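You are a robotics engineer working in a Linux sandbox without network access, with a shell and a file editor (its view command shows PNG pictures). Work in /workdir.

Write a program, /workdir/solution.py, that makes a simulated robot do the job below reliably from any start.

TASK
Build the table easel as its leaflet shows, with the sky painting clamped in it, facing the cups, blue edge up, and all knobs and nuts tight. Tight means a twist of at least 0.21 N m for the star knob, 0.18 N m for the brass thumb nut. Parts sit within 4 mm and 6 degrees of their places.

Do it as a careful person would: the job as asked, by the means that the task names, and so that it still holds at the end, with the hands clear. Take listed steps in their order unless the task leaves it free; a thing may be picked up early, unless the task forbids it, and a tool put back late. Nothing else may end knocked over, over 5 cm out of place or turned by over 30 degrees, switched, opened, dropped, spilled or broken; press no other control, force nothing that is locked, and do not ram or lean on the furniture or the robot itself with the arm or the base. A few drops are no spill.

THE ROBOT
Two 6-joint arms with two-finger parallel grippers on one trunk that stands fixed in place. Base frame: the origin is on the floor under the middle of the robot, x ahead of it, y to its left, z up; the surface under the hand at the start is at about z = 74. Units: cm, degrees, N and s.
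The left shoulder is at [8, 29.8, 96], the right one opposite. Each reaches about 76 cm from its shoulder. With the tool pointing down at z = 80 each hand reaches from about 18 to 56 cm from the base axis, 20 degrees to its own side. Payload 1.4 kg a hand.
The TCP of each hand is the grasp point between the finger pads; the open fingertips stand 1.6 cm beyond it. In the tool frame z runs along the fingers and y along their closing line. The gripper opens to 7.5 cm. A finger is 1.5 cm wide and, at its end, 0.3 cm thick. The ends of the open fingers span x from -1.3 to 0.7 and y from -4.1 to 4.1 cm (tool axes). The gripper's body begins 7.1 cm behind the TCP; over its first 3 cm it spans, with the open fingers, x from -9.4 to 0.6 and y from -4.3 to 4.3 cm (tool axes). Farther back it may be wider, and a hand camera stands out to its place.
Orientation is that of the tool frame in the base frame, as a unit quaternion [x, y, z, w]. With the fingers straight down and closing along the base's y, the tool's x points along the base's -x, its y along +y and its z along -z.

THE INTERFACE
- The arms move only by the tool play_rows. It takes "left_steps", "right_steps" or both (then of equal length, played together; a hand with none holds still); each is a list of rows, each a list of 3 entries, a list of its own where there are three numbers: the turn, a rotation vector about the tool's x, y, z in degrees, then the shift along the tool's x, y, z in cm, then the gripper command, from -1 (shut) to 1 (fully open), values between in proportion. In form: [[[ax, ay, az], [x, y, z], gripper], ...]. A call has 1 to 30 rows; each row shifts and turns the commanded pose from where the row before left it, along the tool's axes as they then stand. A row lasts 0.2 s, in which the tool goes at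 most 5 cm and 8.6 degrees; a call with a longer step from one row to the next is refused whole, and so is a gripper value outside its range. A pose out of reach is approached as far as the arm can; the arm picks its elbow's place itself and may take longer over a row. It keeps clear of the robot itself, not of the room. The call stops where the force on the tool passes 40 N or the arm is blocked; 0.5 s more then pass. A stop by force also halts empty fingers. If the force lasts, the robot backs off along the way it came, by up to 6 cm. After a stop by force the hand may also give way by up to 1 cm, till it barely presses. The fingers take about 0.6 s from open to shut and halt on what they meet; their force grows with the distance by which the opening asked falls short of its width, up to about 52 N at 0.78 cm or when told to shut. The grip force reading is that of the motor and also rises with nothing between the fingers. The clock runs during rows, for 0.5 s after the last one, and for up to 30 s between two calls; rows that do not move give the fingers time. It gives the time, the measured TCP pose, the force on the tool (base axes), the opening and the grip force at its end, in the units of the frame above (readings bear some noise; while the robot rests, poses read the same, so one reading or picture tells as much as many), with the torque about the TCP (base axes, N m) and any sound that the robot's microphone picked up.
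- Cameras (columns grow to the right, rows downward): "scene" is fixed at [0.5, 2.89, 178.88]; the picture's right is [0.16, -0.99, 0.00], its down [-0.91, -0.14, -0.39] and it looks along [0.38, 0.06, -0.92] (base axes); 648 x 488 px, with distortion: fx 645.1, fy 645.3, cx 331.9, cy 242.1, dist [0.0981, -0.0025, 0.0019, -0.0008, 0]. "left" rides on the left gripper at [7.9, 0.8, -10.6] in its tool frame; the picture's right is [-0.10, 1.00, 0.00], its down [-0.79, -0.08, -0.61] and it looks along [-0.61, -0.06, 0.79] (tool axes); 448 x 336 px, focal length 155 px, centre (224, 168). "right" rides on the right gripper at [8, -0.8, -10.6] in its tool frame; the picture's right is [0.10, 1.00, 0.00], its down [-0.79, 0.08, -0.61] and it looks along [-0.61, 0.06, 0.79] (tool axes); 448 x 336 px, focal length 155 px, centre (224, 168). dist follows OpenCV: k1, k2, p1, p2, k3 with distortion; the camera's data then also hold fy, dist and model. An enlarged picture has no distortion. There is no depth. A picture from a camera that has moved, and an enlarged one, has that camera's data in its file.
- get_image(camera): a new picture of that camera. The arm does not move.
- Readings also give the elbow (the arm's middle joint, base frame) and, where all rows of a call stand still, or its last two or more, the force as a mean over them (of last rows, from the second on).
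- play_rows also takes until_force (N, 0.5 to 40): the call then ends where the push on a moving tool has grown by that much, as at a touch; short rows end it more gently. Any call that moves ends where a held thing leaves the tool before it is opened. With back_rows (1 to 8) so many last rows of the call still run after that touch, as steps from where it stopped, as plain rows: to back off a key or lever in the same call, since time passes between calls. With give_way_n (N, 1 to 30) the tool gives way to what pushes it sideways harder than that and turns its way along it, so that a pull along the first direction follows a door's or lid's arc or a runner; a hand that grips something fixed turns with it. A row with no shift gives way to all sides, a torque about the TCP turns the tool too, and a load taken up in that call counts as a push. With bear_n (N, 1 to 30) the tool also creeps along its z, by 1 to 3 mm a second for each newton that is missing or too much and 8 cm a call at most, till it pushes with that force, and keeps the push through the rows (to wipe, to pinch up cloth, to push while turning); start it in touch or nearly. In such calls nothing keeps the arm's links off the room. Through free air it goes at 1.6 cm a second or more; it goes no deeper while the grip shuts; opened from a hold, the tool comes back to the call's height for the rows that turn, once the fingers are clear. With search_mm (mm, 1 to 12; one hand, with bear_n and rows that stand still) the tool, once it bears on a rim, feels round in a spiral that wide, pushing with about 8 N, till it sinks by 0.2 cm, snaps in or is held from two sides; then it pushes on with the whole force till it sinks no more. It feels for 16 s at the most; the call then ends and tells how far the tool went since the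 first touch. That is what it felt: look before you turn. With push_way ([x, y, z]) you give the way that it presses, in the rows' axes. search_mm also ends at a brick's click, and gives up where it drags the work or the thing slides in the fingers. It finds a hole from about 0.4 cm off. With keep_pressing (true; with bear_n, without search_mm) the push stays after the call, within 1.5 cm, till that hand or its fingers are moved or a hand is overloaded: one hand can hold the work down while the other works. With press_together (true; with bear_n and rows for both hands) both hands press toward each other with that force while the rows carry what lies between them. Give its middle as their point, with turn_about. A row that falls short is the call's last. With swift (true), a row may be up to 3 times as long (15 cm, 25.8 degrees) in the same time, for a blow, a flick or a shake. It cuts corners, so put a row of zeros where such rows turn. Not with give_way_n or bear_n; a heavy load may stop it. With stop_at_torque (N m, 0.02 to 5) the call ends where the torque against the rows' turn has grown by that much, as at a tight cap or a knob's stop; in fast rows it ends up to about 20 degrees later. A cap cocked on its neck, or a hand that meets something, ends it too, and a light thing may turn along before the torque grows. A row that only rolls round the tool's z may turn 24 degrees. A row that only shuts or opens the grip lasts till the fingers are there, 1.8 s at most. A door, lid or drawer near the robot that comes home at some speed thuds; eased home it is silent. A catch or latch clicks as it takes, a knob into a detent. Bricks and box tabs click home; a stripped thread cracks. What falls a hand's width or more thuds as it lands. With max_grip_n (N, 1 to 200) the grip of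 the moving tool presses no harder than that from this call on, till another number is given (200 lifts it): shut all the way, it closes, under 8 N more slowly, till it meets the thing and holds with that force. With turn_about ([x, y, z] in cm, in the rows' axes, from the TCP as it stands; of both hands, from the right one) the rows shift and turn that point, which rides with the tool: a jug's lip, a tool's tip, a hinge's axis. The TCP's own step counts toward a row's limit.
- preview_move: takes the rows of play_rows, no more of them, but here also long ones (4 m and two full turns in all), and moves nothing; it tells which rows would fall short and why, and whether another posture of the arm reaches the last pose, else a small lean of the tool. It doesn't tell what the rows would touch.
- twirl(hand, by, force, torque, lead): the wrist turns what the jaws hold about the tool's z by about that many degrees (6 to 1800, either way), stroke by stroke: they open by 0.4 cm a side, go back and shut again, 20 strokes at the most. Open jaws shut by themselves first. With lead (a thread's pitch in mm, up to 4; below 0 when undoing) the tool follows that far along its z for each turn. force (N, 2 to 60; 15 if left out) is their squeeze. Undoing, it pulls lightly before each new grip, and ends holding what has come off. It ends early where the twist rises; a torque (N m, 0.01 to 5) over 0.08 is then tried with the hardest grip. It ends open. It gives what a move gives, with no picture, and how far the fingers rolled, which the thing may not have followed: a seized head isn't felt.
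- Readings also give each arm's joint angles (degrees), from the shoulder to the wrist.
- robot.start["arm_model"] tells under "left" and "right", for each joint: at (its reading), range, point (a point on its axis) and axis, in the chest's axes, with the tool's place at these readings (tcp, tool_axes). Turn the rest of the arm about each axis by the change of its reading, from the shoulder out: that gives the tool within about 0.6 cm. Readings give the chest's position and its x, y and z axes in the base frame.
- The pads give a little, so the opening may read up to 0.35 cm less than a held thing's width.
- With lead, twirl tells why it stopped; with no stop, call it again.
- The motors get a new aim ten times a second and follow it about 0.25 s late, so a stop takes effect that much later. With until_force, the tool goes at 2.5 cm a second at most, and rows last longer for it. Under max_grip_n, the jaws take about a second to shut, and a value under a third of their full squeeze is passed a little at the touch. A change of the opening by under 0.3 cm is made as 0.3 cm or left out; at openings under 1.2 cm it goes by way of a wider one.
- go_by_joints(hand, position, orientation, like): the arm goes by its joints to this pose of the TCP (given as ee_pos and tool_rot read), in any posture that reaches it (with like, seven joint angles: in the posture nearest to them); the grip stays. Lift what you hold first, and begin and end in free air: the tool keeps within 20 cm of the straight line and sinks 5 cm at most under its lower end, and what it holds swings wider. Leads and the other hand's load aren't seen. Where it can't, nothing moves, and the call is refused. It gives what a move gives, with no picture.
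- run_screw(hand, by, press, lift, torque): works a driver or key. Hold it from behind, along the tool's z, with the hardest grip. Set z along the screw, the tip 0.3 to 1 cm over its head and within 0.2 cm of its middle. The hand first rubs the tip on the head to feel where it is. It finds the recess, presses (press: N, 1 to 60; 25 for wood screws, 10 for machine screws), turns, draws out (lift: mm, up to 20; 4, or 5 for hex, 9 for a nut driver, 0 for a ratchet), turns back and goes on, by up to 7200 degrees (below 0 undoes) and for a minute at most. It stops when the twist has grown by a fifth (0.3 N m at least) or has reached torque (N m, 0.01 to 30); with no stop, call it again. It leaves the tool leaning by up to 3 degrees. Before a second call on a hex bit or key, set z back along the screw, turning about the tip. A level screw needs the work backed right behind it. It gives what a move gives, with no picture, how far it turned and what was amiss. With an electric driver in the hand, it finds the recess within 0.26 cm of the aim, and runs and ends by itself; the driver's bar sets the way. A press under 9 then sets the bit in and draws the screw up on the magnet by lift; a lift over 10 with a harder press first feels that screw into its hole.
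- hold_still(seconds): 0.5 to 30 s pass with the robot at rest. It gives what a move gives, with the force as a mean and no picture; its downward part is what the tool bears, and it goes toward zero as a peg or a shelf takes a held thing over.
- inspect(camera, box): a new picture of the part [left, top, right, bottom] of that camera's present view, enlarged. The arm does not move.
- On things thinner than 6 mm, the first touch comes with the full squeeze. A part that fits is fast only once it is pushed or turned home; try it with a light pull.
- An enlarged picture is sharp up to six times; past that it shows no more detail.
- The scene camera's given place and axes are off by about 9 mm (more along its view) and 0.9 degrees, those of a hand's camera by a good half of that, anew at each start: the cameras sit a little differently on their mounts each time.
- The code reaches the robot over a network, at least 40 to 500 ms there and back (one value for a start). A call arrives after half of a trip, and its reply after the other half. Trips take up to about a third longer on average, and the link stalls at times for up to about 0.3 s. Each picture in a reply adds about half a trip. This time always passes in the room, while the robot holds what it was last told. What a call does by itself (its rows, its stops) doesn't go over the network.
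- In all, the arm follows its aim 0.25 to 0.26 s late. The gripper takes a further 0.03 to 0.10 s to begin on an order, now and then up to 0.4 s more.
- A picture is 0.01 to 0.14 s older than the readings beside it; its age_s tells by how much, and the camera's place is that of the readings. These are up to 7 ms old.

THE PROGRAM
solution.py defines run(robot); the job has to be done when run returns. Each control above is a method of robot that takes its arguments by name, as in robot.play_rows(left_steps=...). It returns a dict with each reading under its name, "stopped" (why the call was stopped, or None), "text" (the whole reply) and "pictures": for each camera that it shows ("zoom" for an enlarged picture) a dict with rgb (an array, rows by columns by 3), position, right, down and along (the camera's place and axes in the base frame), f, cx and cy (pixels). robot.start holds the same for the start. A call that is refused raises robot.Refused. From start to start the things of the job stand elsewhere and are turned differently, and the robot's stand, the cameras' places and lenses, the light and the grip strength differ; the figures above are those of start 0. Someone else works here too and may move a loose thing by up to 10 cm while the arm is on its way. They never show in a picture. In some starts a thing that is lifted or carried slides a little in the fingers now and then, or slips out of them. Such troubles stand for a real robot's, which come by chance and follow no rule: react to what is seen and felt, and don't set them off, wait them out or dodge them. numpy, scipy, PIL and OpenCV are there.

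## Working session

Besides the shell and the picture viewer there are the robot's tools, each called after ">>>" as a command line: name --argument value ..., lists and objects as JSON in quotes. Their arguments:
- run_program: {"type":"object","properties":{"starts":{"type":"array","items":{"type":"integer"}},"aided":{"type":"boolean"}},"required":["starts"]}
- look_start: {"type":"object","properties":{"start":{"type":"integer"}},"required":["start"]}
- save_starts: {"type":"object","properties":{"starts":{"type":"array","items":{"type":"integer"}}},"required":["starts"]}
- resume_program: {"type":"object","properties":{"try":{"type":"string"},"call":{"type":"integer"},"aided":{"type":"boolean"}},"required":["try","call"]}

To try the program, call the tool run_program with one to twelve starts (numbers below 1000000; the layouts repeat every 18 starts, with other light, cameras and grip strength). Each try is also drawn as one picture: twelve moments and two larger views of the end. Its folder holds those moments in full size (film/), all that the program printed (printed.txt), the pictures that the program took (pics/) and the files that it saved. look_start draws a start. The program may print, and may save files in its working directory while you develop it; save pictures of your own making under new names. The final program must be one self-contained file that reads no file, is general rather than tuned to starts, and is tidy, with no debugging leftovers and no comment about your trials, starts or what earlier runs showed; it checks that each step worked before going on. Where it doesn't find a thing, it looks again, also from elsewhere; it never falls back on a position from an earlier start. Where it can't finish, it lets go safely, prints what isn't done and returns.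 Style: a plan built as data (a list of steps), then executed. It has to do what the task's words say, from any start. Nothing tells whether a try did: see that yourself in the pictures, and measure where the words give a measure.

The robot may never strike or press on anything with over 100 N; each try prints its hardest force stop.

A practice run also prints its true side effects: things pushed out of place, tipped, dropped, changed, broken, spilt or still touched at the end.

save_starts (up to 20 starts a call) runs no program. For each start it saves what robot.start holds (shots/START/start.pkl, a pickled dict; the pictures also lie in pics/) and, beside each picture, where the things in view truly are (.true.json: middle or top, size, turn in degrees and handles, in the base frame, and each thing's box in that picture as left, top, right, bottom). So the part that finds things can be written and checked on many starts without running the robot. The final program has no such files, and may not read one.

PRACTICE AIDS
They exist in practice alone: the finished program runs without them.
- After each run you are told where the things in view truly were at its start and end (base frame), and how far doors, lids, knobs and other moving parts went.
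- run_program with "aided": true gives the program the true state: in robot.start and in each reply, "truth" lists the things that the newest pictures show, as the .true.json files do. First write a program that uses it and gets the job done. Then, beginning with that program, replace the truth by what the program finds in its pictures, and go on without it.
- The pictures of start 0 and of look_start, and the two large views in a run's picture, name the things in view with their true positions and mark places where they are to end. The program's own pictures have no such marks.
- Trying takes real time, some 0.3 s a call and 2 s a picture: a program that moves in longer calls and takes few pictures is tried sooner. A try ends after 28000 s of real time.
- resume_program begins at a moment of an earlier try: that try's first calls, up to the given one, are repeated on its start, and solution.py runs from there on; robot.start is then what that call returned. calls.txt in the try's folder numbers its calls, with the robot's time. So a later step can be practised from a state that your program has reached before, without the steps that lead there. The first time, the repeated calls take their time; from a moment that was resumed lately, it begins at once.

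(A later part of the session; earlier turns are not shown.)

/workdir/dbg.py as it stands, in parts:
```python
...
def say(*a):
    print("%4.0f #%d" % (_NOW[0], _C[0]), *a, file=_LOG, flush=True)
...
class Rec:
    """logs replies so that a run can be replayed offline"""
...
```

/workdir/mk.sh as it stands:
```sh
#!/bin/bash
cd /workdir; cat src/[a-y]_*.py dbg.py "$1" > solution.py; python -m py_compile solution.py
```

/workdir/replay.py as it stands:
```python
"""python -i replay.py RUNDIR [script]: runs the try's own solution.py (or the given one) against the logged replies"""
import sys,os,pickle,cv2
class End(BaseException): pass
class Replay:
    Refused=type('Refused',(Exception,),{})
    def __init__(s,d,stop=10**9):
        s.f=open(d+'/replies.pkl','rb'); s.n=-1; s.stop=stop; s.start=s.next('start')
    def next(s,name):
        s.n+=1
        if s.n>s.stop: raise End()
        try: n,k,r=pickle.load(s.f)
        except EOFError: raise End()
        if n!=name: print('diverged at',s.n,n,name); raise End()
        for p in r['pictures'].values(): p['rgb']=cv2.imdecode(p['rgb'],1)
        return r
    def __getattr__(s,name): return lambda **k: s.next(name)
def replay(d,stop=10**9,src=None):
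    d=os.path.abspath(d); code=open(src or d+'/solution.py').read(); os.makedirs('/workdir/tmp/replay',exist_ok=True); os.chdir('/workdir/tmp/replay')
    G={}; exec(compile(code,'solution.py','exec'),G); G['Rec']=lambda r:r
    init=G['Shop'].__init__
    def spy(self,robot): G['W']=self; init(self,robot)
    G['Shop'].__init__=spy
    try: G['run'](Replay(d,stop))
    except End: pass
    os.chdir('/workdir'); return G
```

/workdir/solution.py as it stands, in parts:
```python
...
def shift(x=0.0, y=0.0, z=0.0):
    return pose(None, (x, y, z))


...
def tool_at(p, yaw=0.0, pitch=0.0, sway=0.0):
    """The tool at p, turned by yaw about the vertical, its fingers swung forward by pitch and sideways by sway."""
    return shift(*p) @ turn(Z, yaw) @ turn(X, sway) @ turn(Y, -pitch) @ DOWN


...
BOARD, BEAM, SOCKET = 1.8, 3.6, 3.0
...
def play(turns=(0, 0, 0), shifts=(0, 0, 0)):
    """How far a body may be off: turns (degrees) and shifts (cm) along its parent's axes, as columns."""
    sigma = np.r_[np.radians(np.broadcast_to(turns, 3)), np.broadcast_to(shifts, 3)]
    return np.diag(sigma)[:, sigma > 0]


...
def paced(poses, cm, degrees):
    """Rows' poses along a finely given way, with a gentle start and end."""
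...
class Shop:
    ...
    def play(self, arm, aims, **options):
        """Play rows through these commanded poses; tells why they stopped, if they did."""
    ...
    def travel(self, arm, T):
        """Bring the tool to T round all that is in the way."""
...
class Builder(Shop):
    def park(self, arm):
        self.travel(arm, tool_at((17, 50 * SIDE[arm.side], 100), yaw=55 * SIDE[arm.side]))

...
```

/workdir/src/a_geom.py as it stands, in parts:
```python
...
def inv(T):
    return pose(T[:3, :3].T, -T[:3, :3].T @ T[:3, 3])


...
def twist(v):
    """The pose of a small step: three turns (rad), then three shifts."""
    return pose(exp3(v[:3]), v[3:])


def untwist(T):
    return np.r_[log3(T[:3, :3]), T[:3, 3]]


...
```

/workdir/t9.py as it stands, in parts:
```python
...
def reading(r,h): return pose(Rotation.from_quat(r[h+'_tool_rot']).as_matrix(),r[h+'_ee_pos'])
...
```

View /workdir/tmp/a.png

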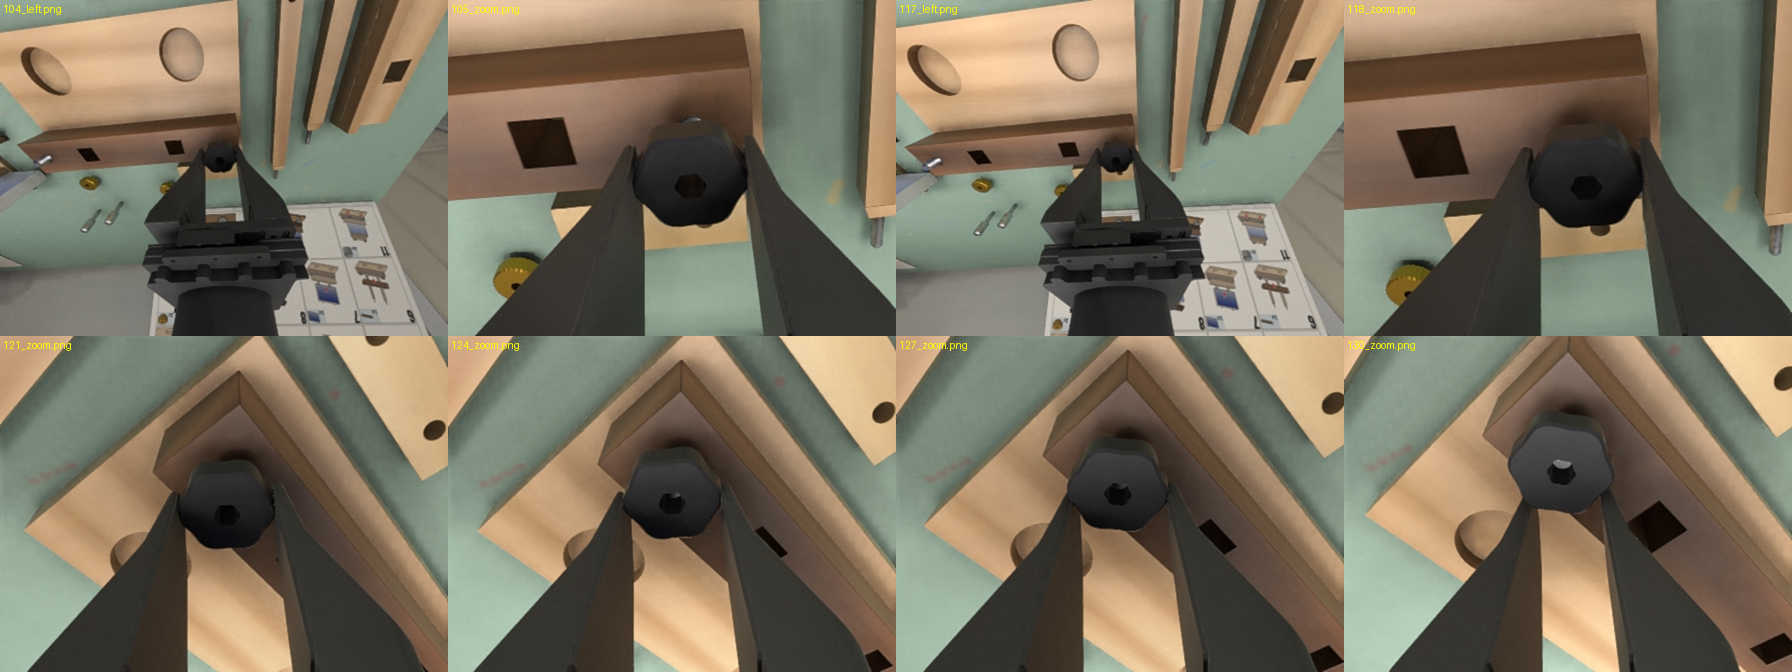

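```bash
cd /workdir
cat > exp2.py <<'E'
def run(robot):
  try:
    w = Builder(Rec(robot)); L, R = w.arms
    global note
    note = lambda *a: None
    w.park(R)
    def e(): return (L.reading[:3, 3] - T[:3, 3]) * 10
    for T in (tool_at((44, 16, 85), -90), tool_at((42, 12, 104), -80, 40), tool_at((42, 10, 86), 0, 65)):
        w.travel(L, T); say("arrived", e(), "aim-T", (L.aim[:3,3]-T[:3,3])*10)
        for k in range(3): w.play(L, [L.aim]); say(" hold", e())
        for d in ((.2, 0, 0), (.1, 0, 0), (-.1, 0, 0), (-.2, 0, 0), (0, .1, 0), (0, -.2, 0), (0, 0, -1), (0, 0, -1), (0, 0, 2)):
            T = shift(*d) @ T; w.play(L, paced([L.aim, T], .5, 4)); a = e(); w.play(L, [L.aim]); b = e(); w.play(L, [L.aim] * 5); say(" step", d, a, b, e())
        for k in range(3):
            d = ((.1, 0, 0), (-.2, .1, 0), (.1, -.1, 0))[k]
            T = shift(*d) @ T
            w.play(L, [shift(*(a * np.array([1, 1, 1]))) @ T for a in (.4, -.3, .22, -.15, .1, -.05, 0)]); say(" dither", d, e())
  except Exception:
    say(traceback.format_exc())
E
./mk.sh exp2.py
```

```text
(no output)
```

>>> run_program --starts '[30]'

```text
start 30: the program ran to its end; ended at 133 s after 103 calls; force stops 0; side effects: none; picture: runs/014_start30/film.png
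truly, at the start (base frame, cm): easel base middle [40.6, 16.6, 77.5], turned -91.0 degrees; foot beam middle [22.0, 17.4, 75.8], turned -90.0 degrees; easel upright middle [41.8, 34.0, 74.9], turned -88.0 degrees; ledge peg middle [60.2, -1.2, 76.4], turned 69.0 degrees; dipper cup middle [26.0, -18.6, 75.7], turned 143.0 degrees; easel upright middle [35.6, 38.2, 74.9], turned -90.0 degrees; ledge peg middle [58.4, 4.7, 76.4], turned -95.0 degrees; dipper cup middle [36.4, -25.4, 75.7], turned 110.0 degrees; canvas ledge middle [35.6, 43.6, 76.0], turned 1.0 degrees; sky painting middle [49.1, -12.6, 81.3], turned -92.0 degrees; top clamp middle [39.6, -11.3, 75.1], turned 82.0 degrees; head rail middle [24.4, -5.4, 74.6], turned -91.0 degrees; star knob middle [31.5, -3.9, 74.7], turned 71.0 degrees; brass thumb nut middle [55.0, 15.6, 74.7], turned 171.0 degrees; star knob middle [29.3, 17.0, 74.7], turned 69.0 degrees; brass thumb nut middle [52.1, 2.7, 74.7], turned 126.0 degrees
truly, at the end (base frame, cm): easel base middle [40.6, 16.6, 77.5], turned -91.0 degrees; foot beam middle [22.0, 17.4, 75.8], turned -90.0 degrees; easel upright middle [41.8, 34.0, 74.9], turned -88.0 degrees; ledge peg middle [60.2, -1.2, 76.4], turned 69.0 degrees; dipper cup middle [26.0, -18.6, 75.7], turned 143.0 degrees; easel upright middle [35.6, 38.2, 74.9], turned -90.0 degrees; ledge peg middle [58.4, 4.7, 76.4], turned -95.0 degrees; dipper cup middle [36.4, -25.4, 75.7], turned 110.0 degrees; canvas ledge middle [35.6, 43.6, 76.0], turned 1.0 degrees; sky painting middle [49.1, -12.6, 81.3], turned -92.0 degrees; top clamp middle [39.6, -11.3, 75.1], turned 82.0 degrees; head rail middle [24.4, -5.4, 74.6], turned -91.0 degrees; star knob middle [31.5, -3.9, 74.7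], turned 71.0 degrees; brass thumb nut middle [55.0, 15.6, 74.7], turned 171.0 degrees; star knob middle [29.3, 17.0, 74.7], turned 69.0 degrees; brass thumb nut middle [52.1, 2.7, 74.7], turned 126.0 degrees
```

```bash
cd /workdir && d=$(ls -d runs/*|tail -1); cut -d' ' -f2- $d/log.txt | cut -c1-200
```

```text
  0 #2 arrived [-1.5  0.3  1.8] aim-T [ 0. -0.  0.]
  0 #3  hold [-1.4  0.3  1.8]
  0 #4  hold [-1.4  0.3  1.8]
  0 #5  hold [-1.4  0.3  1.8]
  0 #8  step (0.2, 0, 0) [-0.9  0.1  0.5] [-0.8  0.   0.5] [-0.7  0.1  0.6]
  0 #11  step (0.1, 0, 0) [-1.  -0.2  0.4] [-1.  -0.2  0.4] [-0.9 -0.2  0.4]
  0 #14  step (-0.1, 0, 0) [-1.  -0.1 -0.4] [-1.2  0.1 -0.6] [-1.3  0.1 -0.7]
  0 #17  step (-0.2, 0, 0) [-1.4  0.3 -0.7] [-1.4  0.4 -0.7] [-1.5  0.4 -0.6]
  0 #20  step (0, 0.1, 0) [-1.3 -0.2 -0.7] [-1.3 -0.2 -0.7] [-1.3 -0.2 -0.6]
  0 #23  step (0, -0.2, 0) [-1.7  1.1 -0.7] [-1.7  1.1 -0.6] [-1.7  1.1 -0.6]
  0 #26  step (0, 0, -1) [ 0.  -0.4  1.9] [-0.1 -0.4  1.9] [-0.1 -0.4  1.8]
  0 #29  step (0, 0, -1) [-0.7  0.1  2.3] [-0.8  0.1  2.2] [-0.9  0.1  2.1]
  0 #32  step (0, 0, 2) [ 0.2 -0.6 -1.4] [ 0.3 -0.6 -1.6] [ 0.4 -0.6 -1.4]
  0 #33  dither (0.1, 0, 0) [-0.4 -0.  -0.4]
  0 #34  dither (-0.2, 0.1, 0) [-0.7  0.3 -0.7]
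  0 #35  dither (0.1, -0.1, 0) [-0.2 -0.4  0.8]
  0 #36 arrived [ 1.7 -1.2 -2.3] aim-T [-0.  0.  0.]
  0 #37  hold [ 1.7 -1.1 -2.3]
  0 #38  hold [ 1.8 -1.1 -2.2]
  0 #39  hold [ 1.8 -1.1 -2.1]
  0 #42  step (0.2, 0, 0) [ 0.7 -0.3 -0.7] [ 0.9 -0.6 -0.5] [ 1.  -0.6 -0.4]
  0 #45  step (0.1, 0, 0) [ 0.9 -0.3 -0.3] [ 1.  -0.3 -0.3] [ 1.1 -0.2 -0.2]
  0 #48  step (-0.1, 0, 0) [ 1.6  0.1 -0.7] [ 1.6  0.2 -0.8] [ 1.5  0.4 -0.9]
  0 #51  step (-0.2, 0, 0) [ 1.7  0.6 -2. ] [ 1.7  0.6 -2. ] [ 1.6  0.7 -2. ]
  0 #54  step (0, 0.1, 0) [ 0.8  0.4 -1.9] [ 0.8  0.4 -1.9] [ 0.8  0.5 -1.9]
  0 #57  step (0, -0.2, 0) [ 0.4  1.4 -2. ] [ 0.4  1.4 -1.9] [ 0.4  1.4 -1.9]
  0 #60  step (0, 0, -1) [-0.5  0.6 -2.2] [-0.5  0.6 -2.2] [-0.6  0.6 -2.2]
  0 #63  step (0, 0, -1) [-0.1  1.3 -2.1] [-0.1  1.3 -2.2] [-0.2  1.3 -2.2]
  0 #66  step (0, 0, 2) [ 1.5  0.2 -1.1] [ 1.6  0.2 -1.1] [ 1.6  0.2 -1. ]
  0 #67  dither (0.1, 0, 0) [-0.3 -0.4 -1.7]
  0 #68  dither (-0.2, 0.1, 0) [ 0.7 -0.6 -1.5]
  0 #69  dither (0.1, -0.1, 0) [ 1.3 -0.5 -0.1]
  0 #70 arrived [-0.4  0.4 -1. ] aim-T [ 0.  0. -0.]
  0 #71  hold [-0.6  0.2 -1.2]
  0 #72  hold [-0.6  0.1 -1.2]
  0 #73  hold [-0.6  0.1 -1.2]
  0 #76  step (0.2, 0, 0) [-1.1 -0.2 -1.1] [-1.  -0.3 -1. ] [-0.9 -0.3 -0.9]
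  0 #79  step (0.1, 0, 0) [-1.4  0.2 -1.2] [-1.3  0.1 -1.2] [-1.3  0.1 -1.2]
  0 #82  step (-0.1, 0, 0) [-0.3  0.1 -1.1] [-0.2  0.1 -1.1] [-0.2  0.  -1.1]
  0 #85  step (-0.2, 0, 0) [ 0.6 -0.6 -1.2] [ 0.6 -0.6 -1.2] [ 0.5 -0.6 -1.2]
  0 #88  step (0, 0.1, 0) [-0.3 -0.3 -1.6] [-0.3 -0.2 -1.6] [-0.3 -0.2 -1.6]
  0 #91  step (0, -0.2, 0) [-0.6 -0.7 -0.9] [-0.4 -1.  -0.8] [-0.4 -1.  -0.7]
  0 #94  step (0, 0, -1) [-0.7 -0.8 -0.4] [-0.7 -0.8 -0.4] [-0.8 -0.7 -0.5]
  0 #97  step (0, 0, -1) [-0.6  0.3 -0.5] [-0.6  0.3 -0.5] [-0.7  0.3 -0.6]
  0 #100  step (0, 0, 2) [-0.3 -1.4 -1.4] [-0.3 -1.4 -1.3] [-0.2 -1.5 -1.2]
  0 #101  dither (0.1, 0, 0) [-0.9 -1.2 -0.1]
  0 #102  dither (-0.2, 0.1, 0) [-1.4 -0.1  0.2]
  0 #103  dither (0.1, -0.1, 0) [-1.3 -0.5 -0.6]
```

```bash
cd /workdir && cat > exp2.py <<'E'
def run(robot):
  try:
    w = Builder(robot); L, R = w.arms
    global note
    note = lambda *a: None
    w.park(R); rng = np.random.default_rng(1); res = collections.defaultdict(list)
    for T0 in (tool_at((44, 16, 86), -90), tool_at((42, 12, 104), -80, 40), tool_at((42, 10, 87), 0, 65)):
        w.travel(L, T0)
        for rep in range(4):
          for gain, rg, n in ((1, 1, 1), (.6, .6, 1), (.6, 0, 1), (1, 0, 1), (.7, .7, 4), (.7, 0, 4)):
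            T = T0 @ twist(rng.normal(size=6) * [.01, .01, .01, .4, .4, .4])
            L.aim = L.reading; w.play(L, paced([L.aim, T], 1, 4)); E = []
            for it in range(4):
                v = untwist(inv(L.reading) @ T); E.append((np.linalg.norm(v[3:]) * 10, np.degrees(np.linalg.norm(v[:3]))))
                if it < 3:
                    A = L.aim; w.play(L, [A @ twist(v * np.r_[[rg] * 3, [gain] * 3] * (k + 1) / n) for k in range(n)])
            res[gain, rg, n].append(E)
    for k, v in res.items(): say(k, np.sqrt((np.array(v) ** 2).mean(0)).T.round(2).tolist())
  except Exception:
    say(traceback.format_exc())
E
./mk.sh exp2.py
```

```text
(no output)
```

>>> run_program --starts '[30]'

```text
start 30: the program ran to its end; ended at 308 s after 292 calls; force stops 0; side effects: none; picture: runs/015_start30/film.png
truly, at the start (base frame, cm): easel base middle [40.6, 16.6, 77.5], turned -91.0 degrees; foot beam middle [22.0, 17.4, 75.8], turned -90.0 degrees; easel upright middle [41.8, 34.0, 74.9], turned -88.0 degrees; ledge peg middle [60.2, -1.2, 76.4], turned 69.0 degrees; dipper cup middle [26.0, -18.6, 75.7], turned 143.0 degrees; easel upright middle [35.6, 38.2, 74.9], turned -90.0 degrees; ledge peg middle [58.4, 4.7, 76.4], turned -95.0 degrees; dipper cup middle [36.4, -25.4, 75.7], turned 110.0 degrees; canvas ledge middle [35.6, 43.6, 76.0], turned 1.0 degrees; sky painting middle [49.1, -12.6, 81.3], turned -92.0 degrees; top clamp middle [39.6, -11.3, 75.1], turned 82.0 degrees; head rail middle [24.4, -5.4, 74.6], turned -91.0 degrees; star knob middle [31.5, -3.9, 74.7], turned 71.0 degrees; brass thumb nut middle [55.0, 15.6, 74.7], turned 171.0 degrees; star knob middle [29.3, 17.0, 74.7], turned 69.0 degrees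; brass thumb nut middle [52.1, 2.7, 74.7], turned 126.0 degrees
truly, at the end (base frame, cm): easel base middle [40.6, 16.6, 77.5], turned -91.0 degrees; foot beam middle [22.0, 17.4, 75.8], turned -90.0 degrees; easel upright middle [41.8, 34.0, 74.9], turned -88.0 degrees; ledge peg middle [60.2, -1.2, 76.4], turned 69.0 degrees; dipper cup middle [26.0, -18.6, 75.7], turned 143.0 degrees; easel upright middle [35.6, 38.2, 74.9], turned -90.0 degrees; ledge peg middle [58.4, 4.7, 76.4], turned -95.0 degrees; dipper cup middle [36.4, -25.4, 75.7], turned 110.0 degrees; canvas ledge middle [35.6, 43.6, 76.0], turned 1.0 degrees; sky painting middle [49.1, -12.6, 81.3], turned -92.0 degrees; top clamp middle [39.6, -11.3, 75.1], turned 82.0 degrees; head rail middle [24.4, -5.4, 74.6], turned -91.0 degrees; star knob middle [31.5, -3.9, 74.7], turned 71.0 degrees; brass thumb nut middle [55.0, 15.6, 74.7], turned 171.0 degrees; star knob middle [29.3, 17.0, 74.7], turned 69.0 degrees; brass thumb nut middle [52.1, 2.7, 74.7], turned 126.0 degrees
```

```bash
cd /workdir && d=$(ls -d runs/*|tail -1); cat $d/log.txt | cut -c1-200
```

```text
   0 #0 (1, 1, 1) [[2.37, 1.46, 1.14, 1.45], [0.5, 0.29, 0.3, 0.24]]
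   0 #0 (0.6, 0.6, 1) [[1.71, 1.11, 0.64, 0.75], [0.6, 0.3, 0.23, 0.2]]
   0 #0 (0.6, 0, 1) [[1.88, 1.35, 1.18, 1.2], [0.61, 0.6, 0.52, 0.53]]
   0 #0 (1, 0, 1) [[1.79, 1.09, 1.02, 1.12], [0.49, 0.43, 0.44, 0.44]]
   0 #0 (0.7, 0.7, 4) [[1.85, 0.99, 1.23, 1.12], [0.56, 0.38, 0.32, 0.3]]
   0 #0 (0.7, 0, 4) [[1.55, 1.23, 1.16, 0.8], [0.55, 0.54, 0.48, 0.49]]
```

```bash
cd /workdir; ls; ls src; wc -l src/*.py; cat mk.sh
```

```text
__pycache__
dbg.py
dev.py
dims.py
exp1.py
exp2.py
exp_collect.py
exp_fing.py
exp_plat.py
exp_shape.py
exp_zoom.py
mk.sh
mont.py
pics
replay.py
runs
shots
solution.py
src
start0
t1.py
t10.py
t11.py
t12.py
t13.py
t14.py
t15.py
t2.py
t3.py
t4.py
t5.py
t6.py
t7.py
t8.py
t9.py
tmp
a_geom.py
b_shape.py
c_parts.py
d_view.py
e_arm.py
f_plan.py
h_shop.py
i_grasp.py
j_work.py
  154 src/a_geom.py
  140 src/b_shape.py
   79 src/c_parts.py
  223 src/d_view.py
  142 src/e_arm.py
   78 src/f_plan.py
  186 src/h_shop.py
   87 src/i_grasp.py
   92 src/j_work.py
 1181 total
#!/bin/bash
cd /workdir; cat src/[a-y]_*.py dbg.py "$1" > solution.py; python -m py_compile solution.py
```

```bash
cd /workdir; cat src/a_geom.py src/b_shape.py src/c_parts.py
```

```text
import collections
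import itertools
import math

import cv2
import numpy as np
from scipy.spatial import ConvexHull
from scipy.spatial.transform import Rotation

TABLE = 74.0
X, Y, Z = np.eye(3)


# ---------------------------------------------------------------- poses (4 x 4, cm)

def unit(v):
    v = np.asarray(v, float)
    return v / (np.linalg.norm(v, axis=-1, keepdims=True) + 1e-12)


def pose(R=None, p=(0, 0, 0)):
    T = np.eye(4)
    if R is not None:
        T[:3, :3] = R
    T[:3, 3] = p
    return T


def shift(x=0.0, y=0.0, z=0.0):
    return pose(None, (x, y, z))


def exp3(v):
    return cv2.Rodrigues(np.asarray(v, float))[0]


def log3(R):
    return Rotation.from_matrix(R).as_rotvec()


def turn(axis, degrees, about=(0, 0, 0)):
    R = exp3(np.asarray(axis, float) * math.radians(degrees))
    return pose(R, np.asarray(about, float) - R @ np.asarray(about, float))


def inv(T):
    return pose(T[:3, :3].T, -T[:3, :3].T @ T[:3, 3])


def apply(T, P):
    return np.asarray(P, float) @ T[:3, :3].T + T[:3, 3]


def twist(v):
    """The pose of a small step: three turns (rad), then three shifts."""
    return pose(exp3(v[:3]), v[3:])


def untwist(T):
    return np.r_[log3(T[:3, :3]), T[:3, 3]]


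def gap_between(A, B):
    """Distance (cm) and angle (degrees) between two poses."""
    v = untwist(inv(A) @ B)
    return float(np.linalg.norm(v[3:])), math.degrees(np.linalg.norm(v[:3]))


def blend(A, B, s):
    return A @ twist(s * untwist(inv(A) @ B))


def heading(T):
    return math.degrees(math.atan2(T[1, 0], T[0, 0]))


def lean(T):
    return math.degrees(math.acos(np.clip(T[2, 2], -1, 1)))


def wrap(degrees, period=360.0):
    return (degrees + period / 2) % period - period / 2


def on_table(x, y, yaw=0.0):
    return shift(x, y, TABLE) @ turn(Z, yaw)


DOWN = pose(np.diag([-1.0, 1.0, -1.0]))


def tool_at(p, yaw=0.0, pitch=0.0, sway=0.0):
    """The tool at p, turned by yaw about the vertical, its fingers swung forward by pitch and sideways by sway."""
    return shift(*p) @ turn(Z, yaw) @ turn(X, sway) @ turn(Y, -pitch) @ DOWN


# ---------------------------------------------------------------- the arm's kinematics

SIDE = {"left": 1.0, "right": -1.0}
CHEST = np.array([0.0, 0.0, 96.0])
UPPER, FORE, WRIST, HAND = 26.4, (24.5, 6.0), 7.4, (4.4, 16.63)
LIMITS = np.array([[-145.0, 145.0], [-88, 118], [2, 175], [-88, 88], [-88, 88], [-118, 118]])


def spin(i, degrees):
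    c, s = math.cos(math.radians(degrees)), math.sin(math.radians(degrees))
    T = np.eye(4)
    j, k = (i + 1) % 3, (i + 2) % 3
    T[j, j], T[j, k], T[k, j], T[k, k] = c, -s, s, c
    return T


def links(side, q):
    """The frames of the six joints and of the tool. Both arms count their angles the same way here."""
    F = [shift(*(CHEST + (6, 30 * SIDE[side], 0))) @ spin(2, q[0])]
    F.append(F[-1] @ shift(x=2) @ spin(1, q[1]))
    F.append(F[-1] @ shift(z=UPPER) @ spin(1, q[2] - 90))
    F.append(F[-1] @ shift(FORE[0], 0, FORE[1]) @ spin(1, q[3] - 90))
    F.append(F[-1] @ shift(z=-WRIST) @ spin(0, q[4]))
    F.append(F[-1] @ spin(2, q[5]))
    F.append(F[-1] @ shift(-HAND[0], 0, -HAND[1]) @ DOWN)
    return F


def forward(side, q):
    return links(side, q)[-1]


def inverse(side, T):
    """The elbow-up joint angles of a tool pose (limits not checked), or None beyond the arm's length."""
    R = T[:3, :3] @ DOWN[:3, :3]
    w = T[:3, 3] + R @ (HAND[0], 0, HAND[1]) - CHEST - (6, 30 * SIDE[side], 0)
    q0 = math.degrees(math.atan2(w[1], w[0]))
    M = spin(2, -q0)[:3, :3] @ R
    q4 = math.degrees(math.asin(np.clip(-M[1, 2], -1, 1)))
    pitch = math.atan2(M[0, 2], M[2, 2])
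    q5 = math.degrees(math.atan2(M[1, 0], M[1, 1]))
    r = math.hypot(w[0], w[1]) - 2 + WRIST * math.sin(pitch)
    z = w[2] + WRIST * math.cos(pitch)
    d, fore = math.hypot(r, z), math.hypot(*FORE)
    c = (d * d - UPPER ** 2 - fore ** 2) / (2 * UPPER * fore)
    if abs(c) > 1:
        return None
    bend = math.acos(c)
    q1 = math.degrees(math.atan2(r, z) - math.atan2(fore * math.sin(bend), UPPER + fore * c))
    q2 = math.degrees(bend + math.atan2(FORE[1], FORE[0]))
    return np.array([q0, q1, q2, wrap(math.degrees(pitch) + 180 - q1 - q2), q4, q5])


def slack(q):
    """Degrees left to the nearest joint limit or to the stretched elbow."""
    if q is None:
        return -99.0
    return float(min((q - LIMITS[:, 0]).min(), (LIMITS[:, 1] - q).min(), q[2] - 28))


# ---------------------------------------------------------------- models of the things

class Shape:
    """Convex solids, which hide and obstruct, and the edges that a camera can see on them."""

    STEP = 0.15

    def __init__(self):
        self.solids, self.barrels, self.corners = [], [], np.zeros((0, 3))
        self.points, self.tangents = np.zeros((0, 3)), np.zeros((0, 3))

    def solid(self, corners):
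        corners = np.asarray(corners, float)
        planes = np.unique(np.round(ConvexHull(corners).equations, 5), axis=0)
        middle = (corners.min(0) + corners.max(0)) / 2
        self.solids.append((planes, middle, np.linalg.norm(corners - middle, axis=1).max(), corners))
        self.corners = np.vstack([self.corners, corners])
        return self

    def trace(self, points, tangents):
        self.points = np.vstack([self.points, points])
        self.tangents = np.vstack([self.tangents, unit(tangents)])
        return self

    def line(self, *path):
        for a, b in zip(np.array(path[:-1], float), np.array(path[1:], float)):
            n = max(1, round(np.linalg.norm(b - a) / self.STEP))
            self.trace(a + ((np.arange(n) + 0.5) / n)[:, None] * (b - a), np.tile(b - a, (n, 1)))
        return self

    def frame(self, xs, ys, z):
        return self.line(*[(xs[i], ys[j], z) for i, j in ((0, 0), (1, 0), (1, 1), (0, 1), (0, 0))])

    def ring(self, middle, radius, u=X, v=Y):
        a = np.linspace(0, 2 * np.pi, max(16, round(2 * np.pi * radius / self.STEP)), endpoint=False)[:, None]
        return self.trace(middle + radius * (np.cos(a) * u + np.sin(a) * v), np.cos(a) * v - np.sin(a) * u)

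    def box(self, xs, ys, zs):
        return self.solid(list(itertools.product(xs, ys, zs)))

    def block(self, xs, ys, zs):
        for x, y in itertools.product(xs, ys):
            self.line((x, y, zs[0]), (x, y, zs[1]))
        return self.frame(xs, ys, zs[0]).frame(xs, ys, zs[1]).box(xs, ys, zs)

    def bar(self, xs, section):
        """A straight piece along x with the given outline in y and z."""
        for x in xs:
            self.line(*[(x, y, z) for y, z in section + section[:1]])
        for y, z in section:
            self.line((xs[0], y, z), (xs[1], y, z))
        return self

    def cylinder(self, x, y, zs, radii, sides=14):
        a = np.linspace(0, 2 * np.pi, sides, endpoint=False)
        return self.solid([(x + r * np.cos(t), y + r * np.sin(t), z) for z, r in zip(zs, radii) for t in a])

    def barrel(self, x, y, zs, radius, top_radius=None):
        radii = (radius, top_radius or radius)
        self.barrels.append((x, y, zs, radii))
        return self.cylinder(x, y, zs, radii)

    def outline(self, eye):
        """Edge points and their directions, with the flanks of round pieces as they appear from eye."""
        P, D = [self.points], [self.tangents]
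        for x, y, zs, radii in self.barrels:
            far = math.hypot(eye[0] - x, eye[1] - y)
            if far > 1.3 * max(radii):
                n = max(2, round((zs[1] - zs[0]) / self.STEP))
                s = (np.arange(n) + 0.5) / n
                r = radii[0] + s * (radii[1] - radii[0])
                for way in (-1, 1):
                    a = math.atan2(eye[1] - y, eye[0] - x) + way * math.acos(radii[0] / far)
                    P.append(np.c_[x + r * math.cos(a), y + r * math.sin(a), zs[0] + s * (zs[1] - zs[0])])
                    D.append(np.tile(unit(P[-1][-1] - P[-1][0]), (n, 1)))
        return np.vstack(P), np.vstack(D)

    def cloud(self, spacing):
        """Points all over the solids' surface."""
        P = []
        for *_, corners in self.solids:
            for a, b, c in corners[ConvexHull(corners).simplices]:
                n = math.ceil(2 * np.linalg.norm([a - b, b - c, c - a], axis=1).max() / spacing)
                i, j = (k.reshape(-1, 1) / n for k in np.triu_indices(n + 1))
                P.append(a + (j - i) * (b - a) + i * (c - a))
        P = np.vstack([self.corners] + P)
        first = np.unique(np.floor(P / spacing + 0.37), axis=0, return_index=True)[1]
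        return np.unique(np.vstack([self.corners, P[first]]).round(3), axis=0)

    def hides(self, eye, P, inset):
        """Which of the points lie behind a solid, seen from eye."""
        hidden = np.zeros(len(P), bool)
        ray = P - eye
        length = np.linalg.norm(ray, axis=1) + 1e-9
        for planes, middle, radius, _ in self.solids:
            along = np.clip(ray @ (middle - eye) / length, 0, length)
            near = np.flatnonzero(np.linalg.norm(eye + ray * (along / length)[:, None] - middle, axis=1) < radius + 0.5)
            if len(near):
                start = planes[:, :3] @ eye + planes[:, 3] + inset
                rate = ray[near] @ planes[:, :3].T + 1e-12
                cross = -start / rate
                enter = np.where(rate < 0, cross, 0).max(1)
                hidden[near] |= np.maximum(enter, 0) < np.minimum(np.where(rate > 0, cross, 1).min(1), 1)
        return hidden

    def distance(self, P):
        """A lower bound of each point's distance from the solids."""
        return np.min([(P @ planes[:, :3].T + planes[:, 3]).max(1) for planes, *_ in self.solids], axis=0)


def both(v, about=0.0):
    return about - v, about + v


class Body:
    """A shape at a pose, which may ride on another body."""

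    def __init__(self, kind, shape, local, parent=None):
        self.kind, self.shape, self.local, self.parent = kind, shape, local, parent

    @property
    def T(self):
        return self.local if self.parent is None else self.parent.T @ self.local

    def place(self, T):
        self.local = T if self.parent is None else inv(self.parent.T) @ T

    def attach(self, parent):
        T = self.T
        self.parent = parent
        self.place(T)

    def bounds(self):
        corners = apply(self.T, self.shape.corners)
        return corners.min(0), corners.max(0)

    def chain(self):
        return [self] + (self.parent.chain() if self.parent else [])


# Each part's origin is the middle of its underside, x runs along it and its front is -y.
BOARD, BEAM, SOCKET = 1.8, 3.6, 3.0
STUD_X, STUD_Y, STUD_TOP = 10.0, 3.76, 7.0
POST_X, POST_TOP, POST_TIP, CROSS_HOLE = 5.0, 24.0, 26.2, 5.35
WELL_X, WELL_Y, WELL_DEPTH = 6.9, -4.05, 0.9
LEDGE, LEDGE_Y, CLAMP_Y = 2.1, 1.07, 0.98


def part_shapes():
    base = Shape().block(both(12.5), both(7.25), (0, BOARD))
    beam = Shape().block(both(12), both(2), (0, BEAM))
    ledge = Shape().bar(both(10.5), [(2.8, 0), (2.8, LEDGE), (-1.83, LEDGE), (-1.83, 3.85), (-2.77, 3.85), (-2.8, 0)])
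    ledge.box(both(10.5), both(2.8), (0, LEDGE)).box(both(10.5), (-2.8, -1.83), (0, 3.85))
    clamp = Shape().bar(both(7.5), [(2.9, 0), (2.9, 2.3), (-2.9, 2.3), (-2.9, 0), (-2.3, 0), (-2.3, 0.7), (2.4, 0.7), (2.4, 0)])
    clamp.box(both(7.5), both(2.9), (0.7, 2.3)).box(both(7.5), (-2.9, -2.3), (0, 0.7)).box(both(7.5), (2.4, 2.9), (0, 0.7))
    rail = Shape().block(both(6.8), both(1.2), (0, 1.2))
    post = Shape().block(both(0.9), both(0.9), (0.15, 23)).frame(both(0.6), both(0.6), POST_TOP)
    post.solid([(a * w, b * w, z) for a in (-1, 1) for b in (-1, 1) for w, z in ((0.9, 23), (0.6, POST_TOP))])
    post.barrel(0, 0, (POST_TOP, POST_TIP - 0.1), 0.3).ring((0, 0, POST_TIP - 0.1), 0.28)
    for k in (-1, 1):
        base.barrel(k * STUD_X, STUD_Y, (BOARD, STUD_TOP - 0.15), 0.39).ring((k * STUD_X, STUD_Y, STUD_TOP - 0.15), 0.37)
        base.ring((k * WELL_X, WELL_Y, BOARD), 2.06)
        beam.ring((k * STUD_X, 0, BEAM), 0.5).frame(both(0.95, k * POST_X), both(0.95), BEAM)
        ledge.frame(both(0.95, k * POST_X), both(0.95, LEDGE_Y), LEDGE)
        clamp.frame(both(0.95, k * POST_X), both(0.95, CLAMP_Y), 2.3)
        rail.ring((k * POST_X, 0, 1.2), 0.68)
        post.ring((0, k * 0.9, CROSS_HOLE), 0.44, X, Z)
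        for j in (-1, 1):
            post.line((k * 0.9, j * 0.9, 23), (k * 0.6, j * 0.6, POST_TOP))
    peg = Shape().barrel(0, 0, (0, 2.4), 0.39).barrel(0, 0, (2.4, 4.7), 0.7).ring((0, 0, 2.42), 0.7).ring((0, 0, 4.68), 0.68)
    cup = Shape().barrel(0, 0, (0, 3.4), 2.0, 2.1).ring((0, 0, 3.4), 2.16).ring((0, 0, 0.05), 2.0)
    nut = Shape().barrel(0, 0, (0.6, 1.42), 1.3).barrel(0, 0, (0, 0.6), 0.73)
    nut.ring((0, 0, 0.6), 1.3).ring((0, 0, 1.45), 1.25).ring((0, 0, 1.5), 0.32)
    knob = Shape().barrel(0, 0, (0.45, 1.42), 1.53).barrel(0, 0, (0, 0.45), 0.8)
    knob.ring((0, 0, 0.45), 1.5).ring((0, 0, 1.45), 1.47).ring((0, 0, 1.5), 0.41)
    painting = Shape().block(both(9), both(0.88), (0, 13))
    return {"base": base, "beam": beam, "knob": knob, "upright": post, "peg": peg, "ledge": ledge,
            "painting": painting, "clamp": clamp, "rail": rail, "nut": nut, "cup": cup}


SHAPES = part_shapes()


def finger_shape(way):
    """One finger in the tool's axes, its pad at y = 0."""
    def piece(*corners):
        return shape.solid([(x, way * y, z) for x, ys, z in corners for y in ys])

    shape = Shape()
    shape.line(*[(x, way * y, z) for x, y, z in ((0.74, 2.28, -5.0), (0.72, 0.75, -1.29), (0.7, 0.27, 1.46), (0.62, 0.04, 1.55),
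                                                 (-0.34, 0, 1.36), (-1.59, 0.01, 0.08), (-4.66, 0.21, -3.3))])
    piece((0.7, (0, 0.28), 1.55), (-0.35, (0, 0.25), 1.4), (0.72, (0, 0.75), -1.3), (-2.85, (0.1, 0.6), -1.3))
    piece((0.72, (0, 0.75), -1.3), (-2.85, (0.1, 0.6), -1.3), (0.74, (0.2, 2.2), -4.6), (-6.2, (0.2, 2.0), -4.6))
    piece((0.75, (0.2, 2.7), -4.6), (-9.5, (0.2, 2.7), -4.6), (0.75, (-0.5, 2.7), -7.1), (-9.5, (-0.5, 2.7), -7.1))
    return shape


def hand_shape():
    hand = Shape().box((-9.4, 0.75), both(4.3), (-9.0, -5.7)).box((-9.4, -6.8), both(1.7), (-11.6, -9.0))
    return hand.cylinder(-HAND[0], 0, (-19.5, -9.0), (3.1, 3.1), 10)


def lens_shape(mount):
    """The hand's camera and its boom, in the tool's axes."""
    cube = apply(mount, list(itertools.product(both(1.3), both(1.3), (-2.8, -0.3))))
    return Shape().solid(cube).solid([apply(mount, (0, 0, -1.6)) * (k, k, 1) + (0, y, z) for k in (0, 1)
                                      for y in both(0.7) for z in both(0.7)])


FINGERS = {way: finger_shape(way) for way in (-1, 1)}
HAND_SHAPE = hand_shape()
LIMBS = [Shape().cylinder(0, 0, (-14, 4.5), (5, 5), 8),
         Shape().box(both(3), both(3.2), (0, 20)).box(both(3.8), both(4.2), (18, 30.2)),
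         Shape().box((-3.5, 6), both(4.2), (-3.5, 9.5)).box((5, 24.5), both(3), (3, 9)),
         Shape().box((-3, 6), both(3.8), (-3.2, 3.2)).box((3, 10.3), both(3.2), (-10.6, -2)),
         Shape().box(both(3.2), both(3.2), (-3, 3))]
STAND = Shape().box((-14, 16.1), both(43.3), (78, 82.6)).cylinder(-4.4, 0.6, (83, 150), (4.5, 4.5), 8)
```

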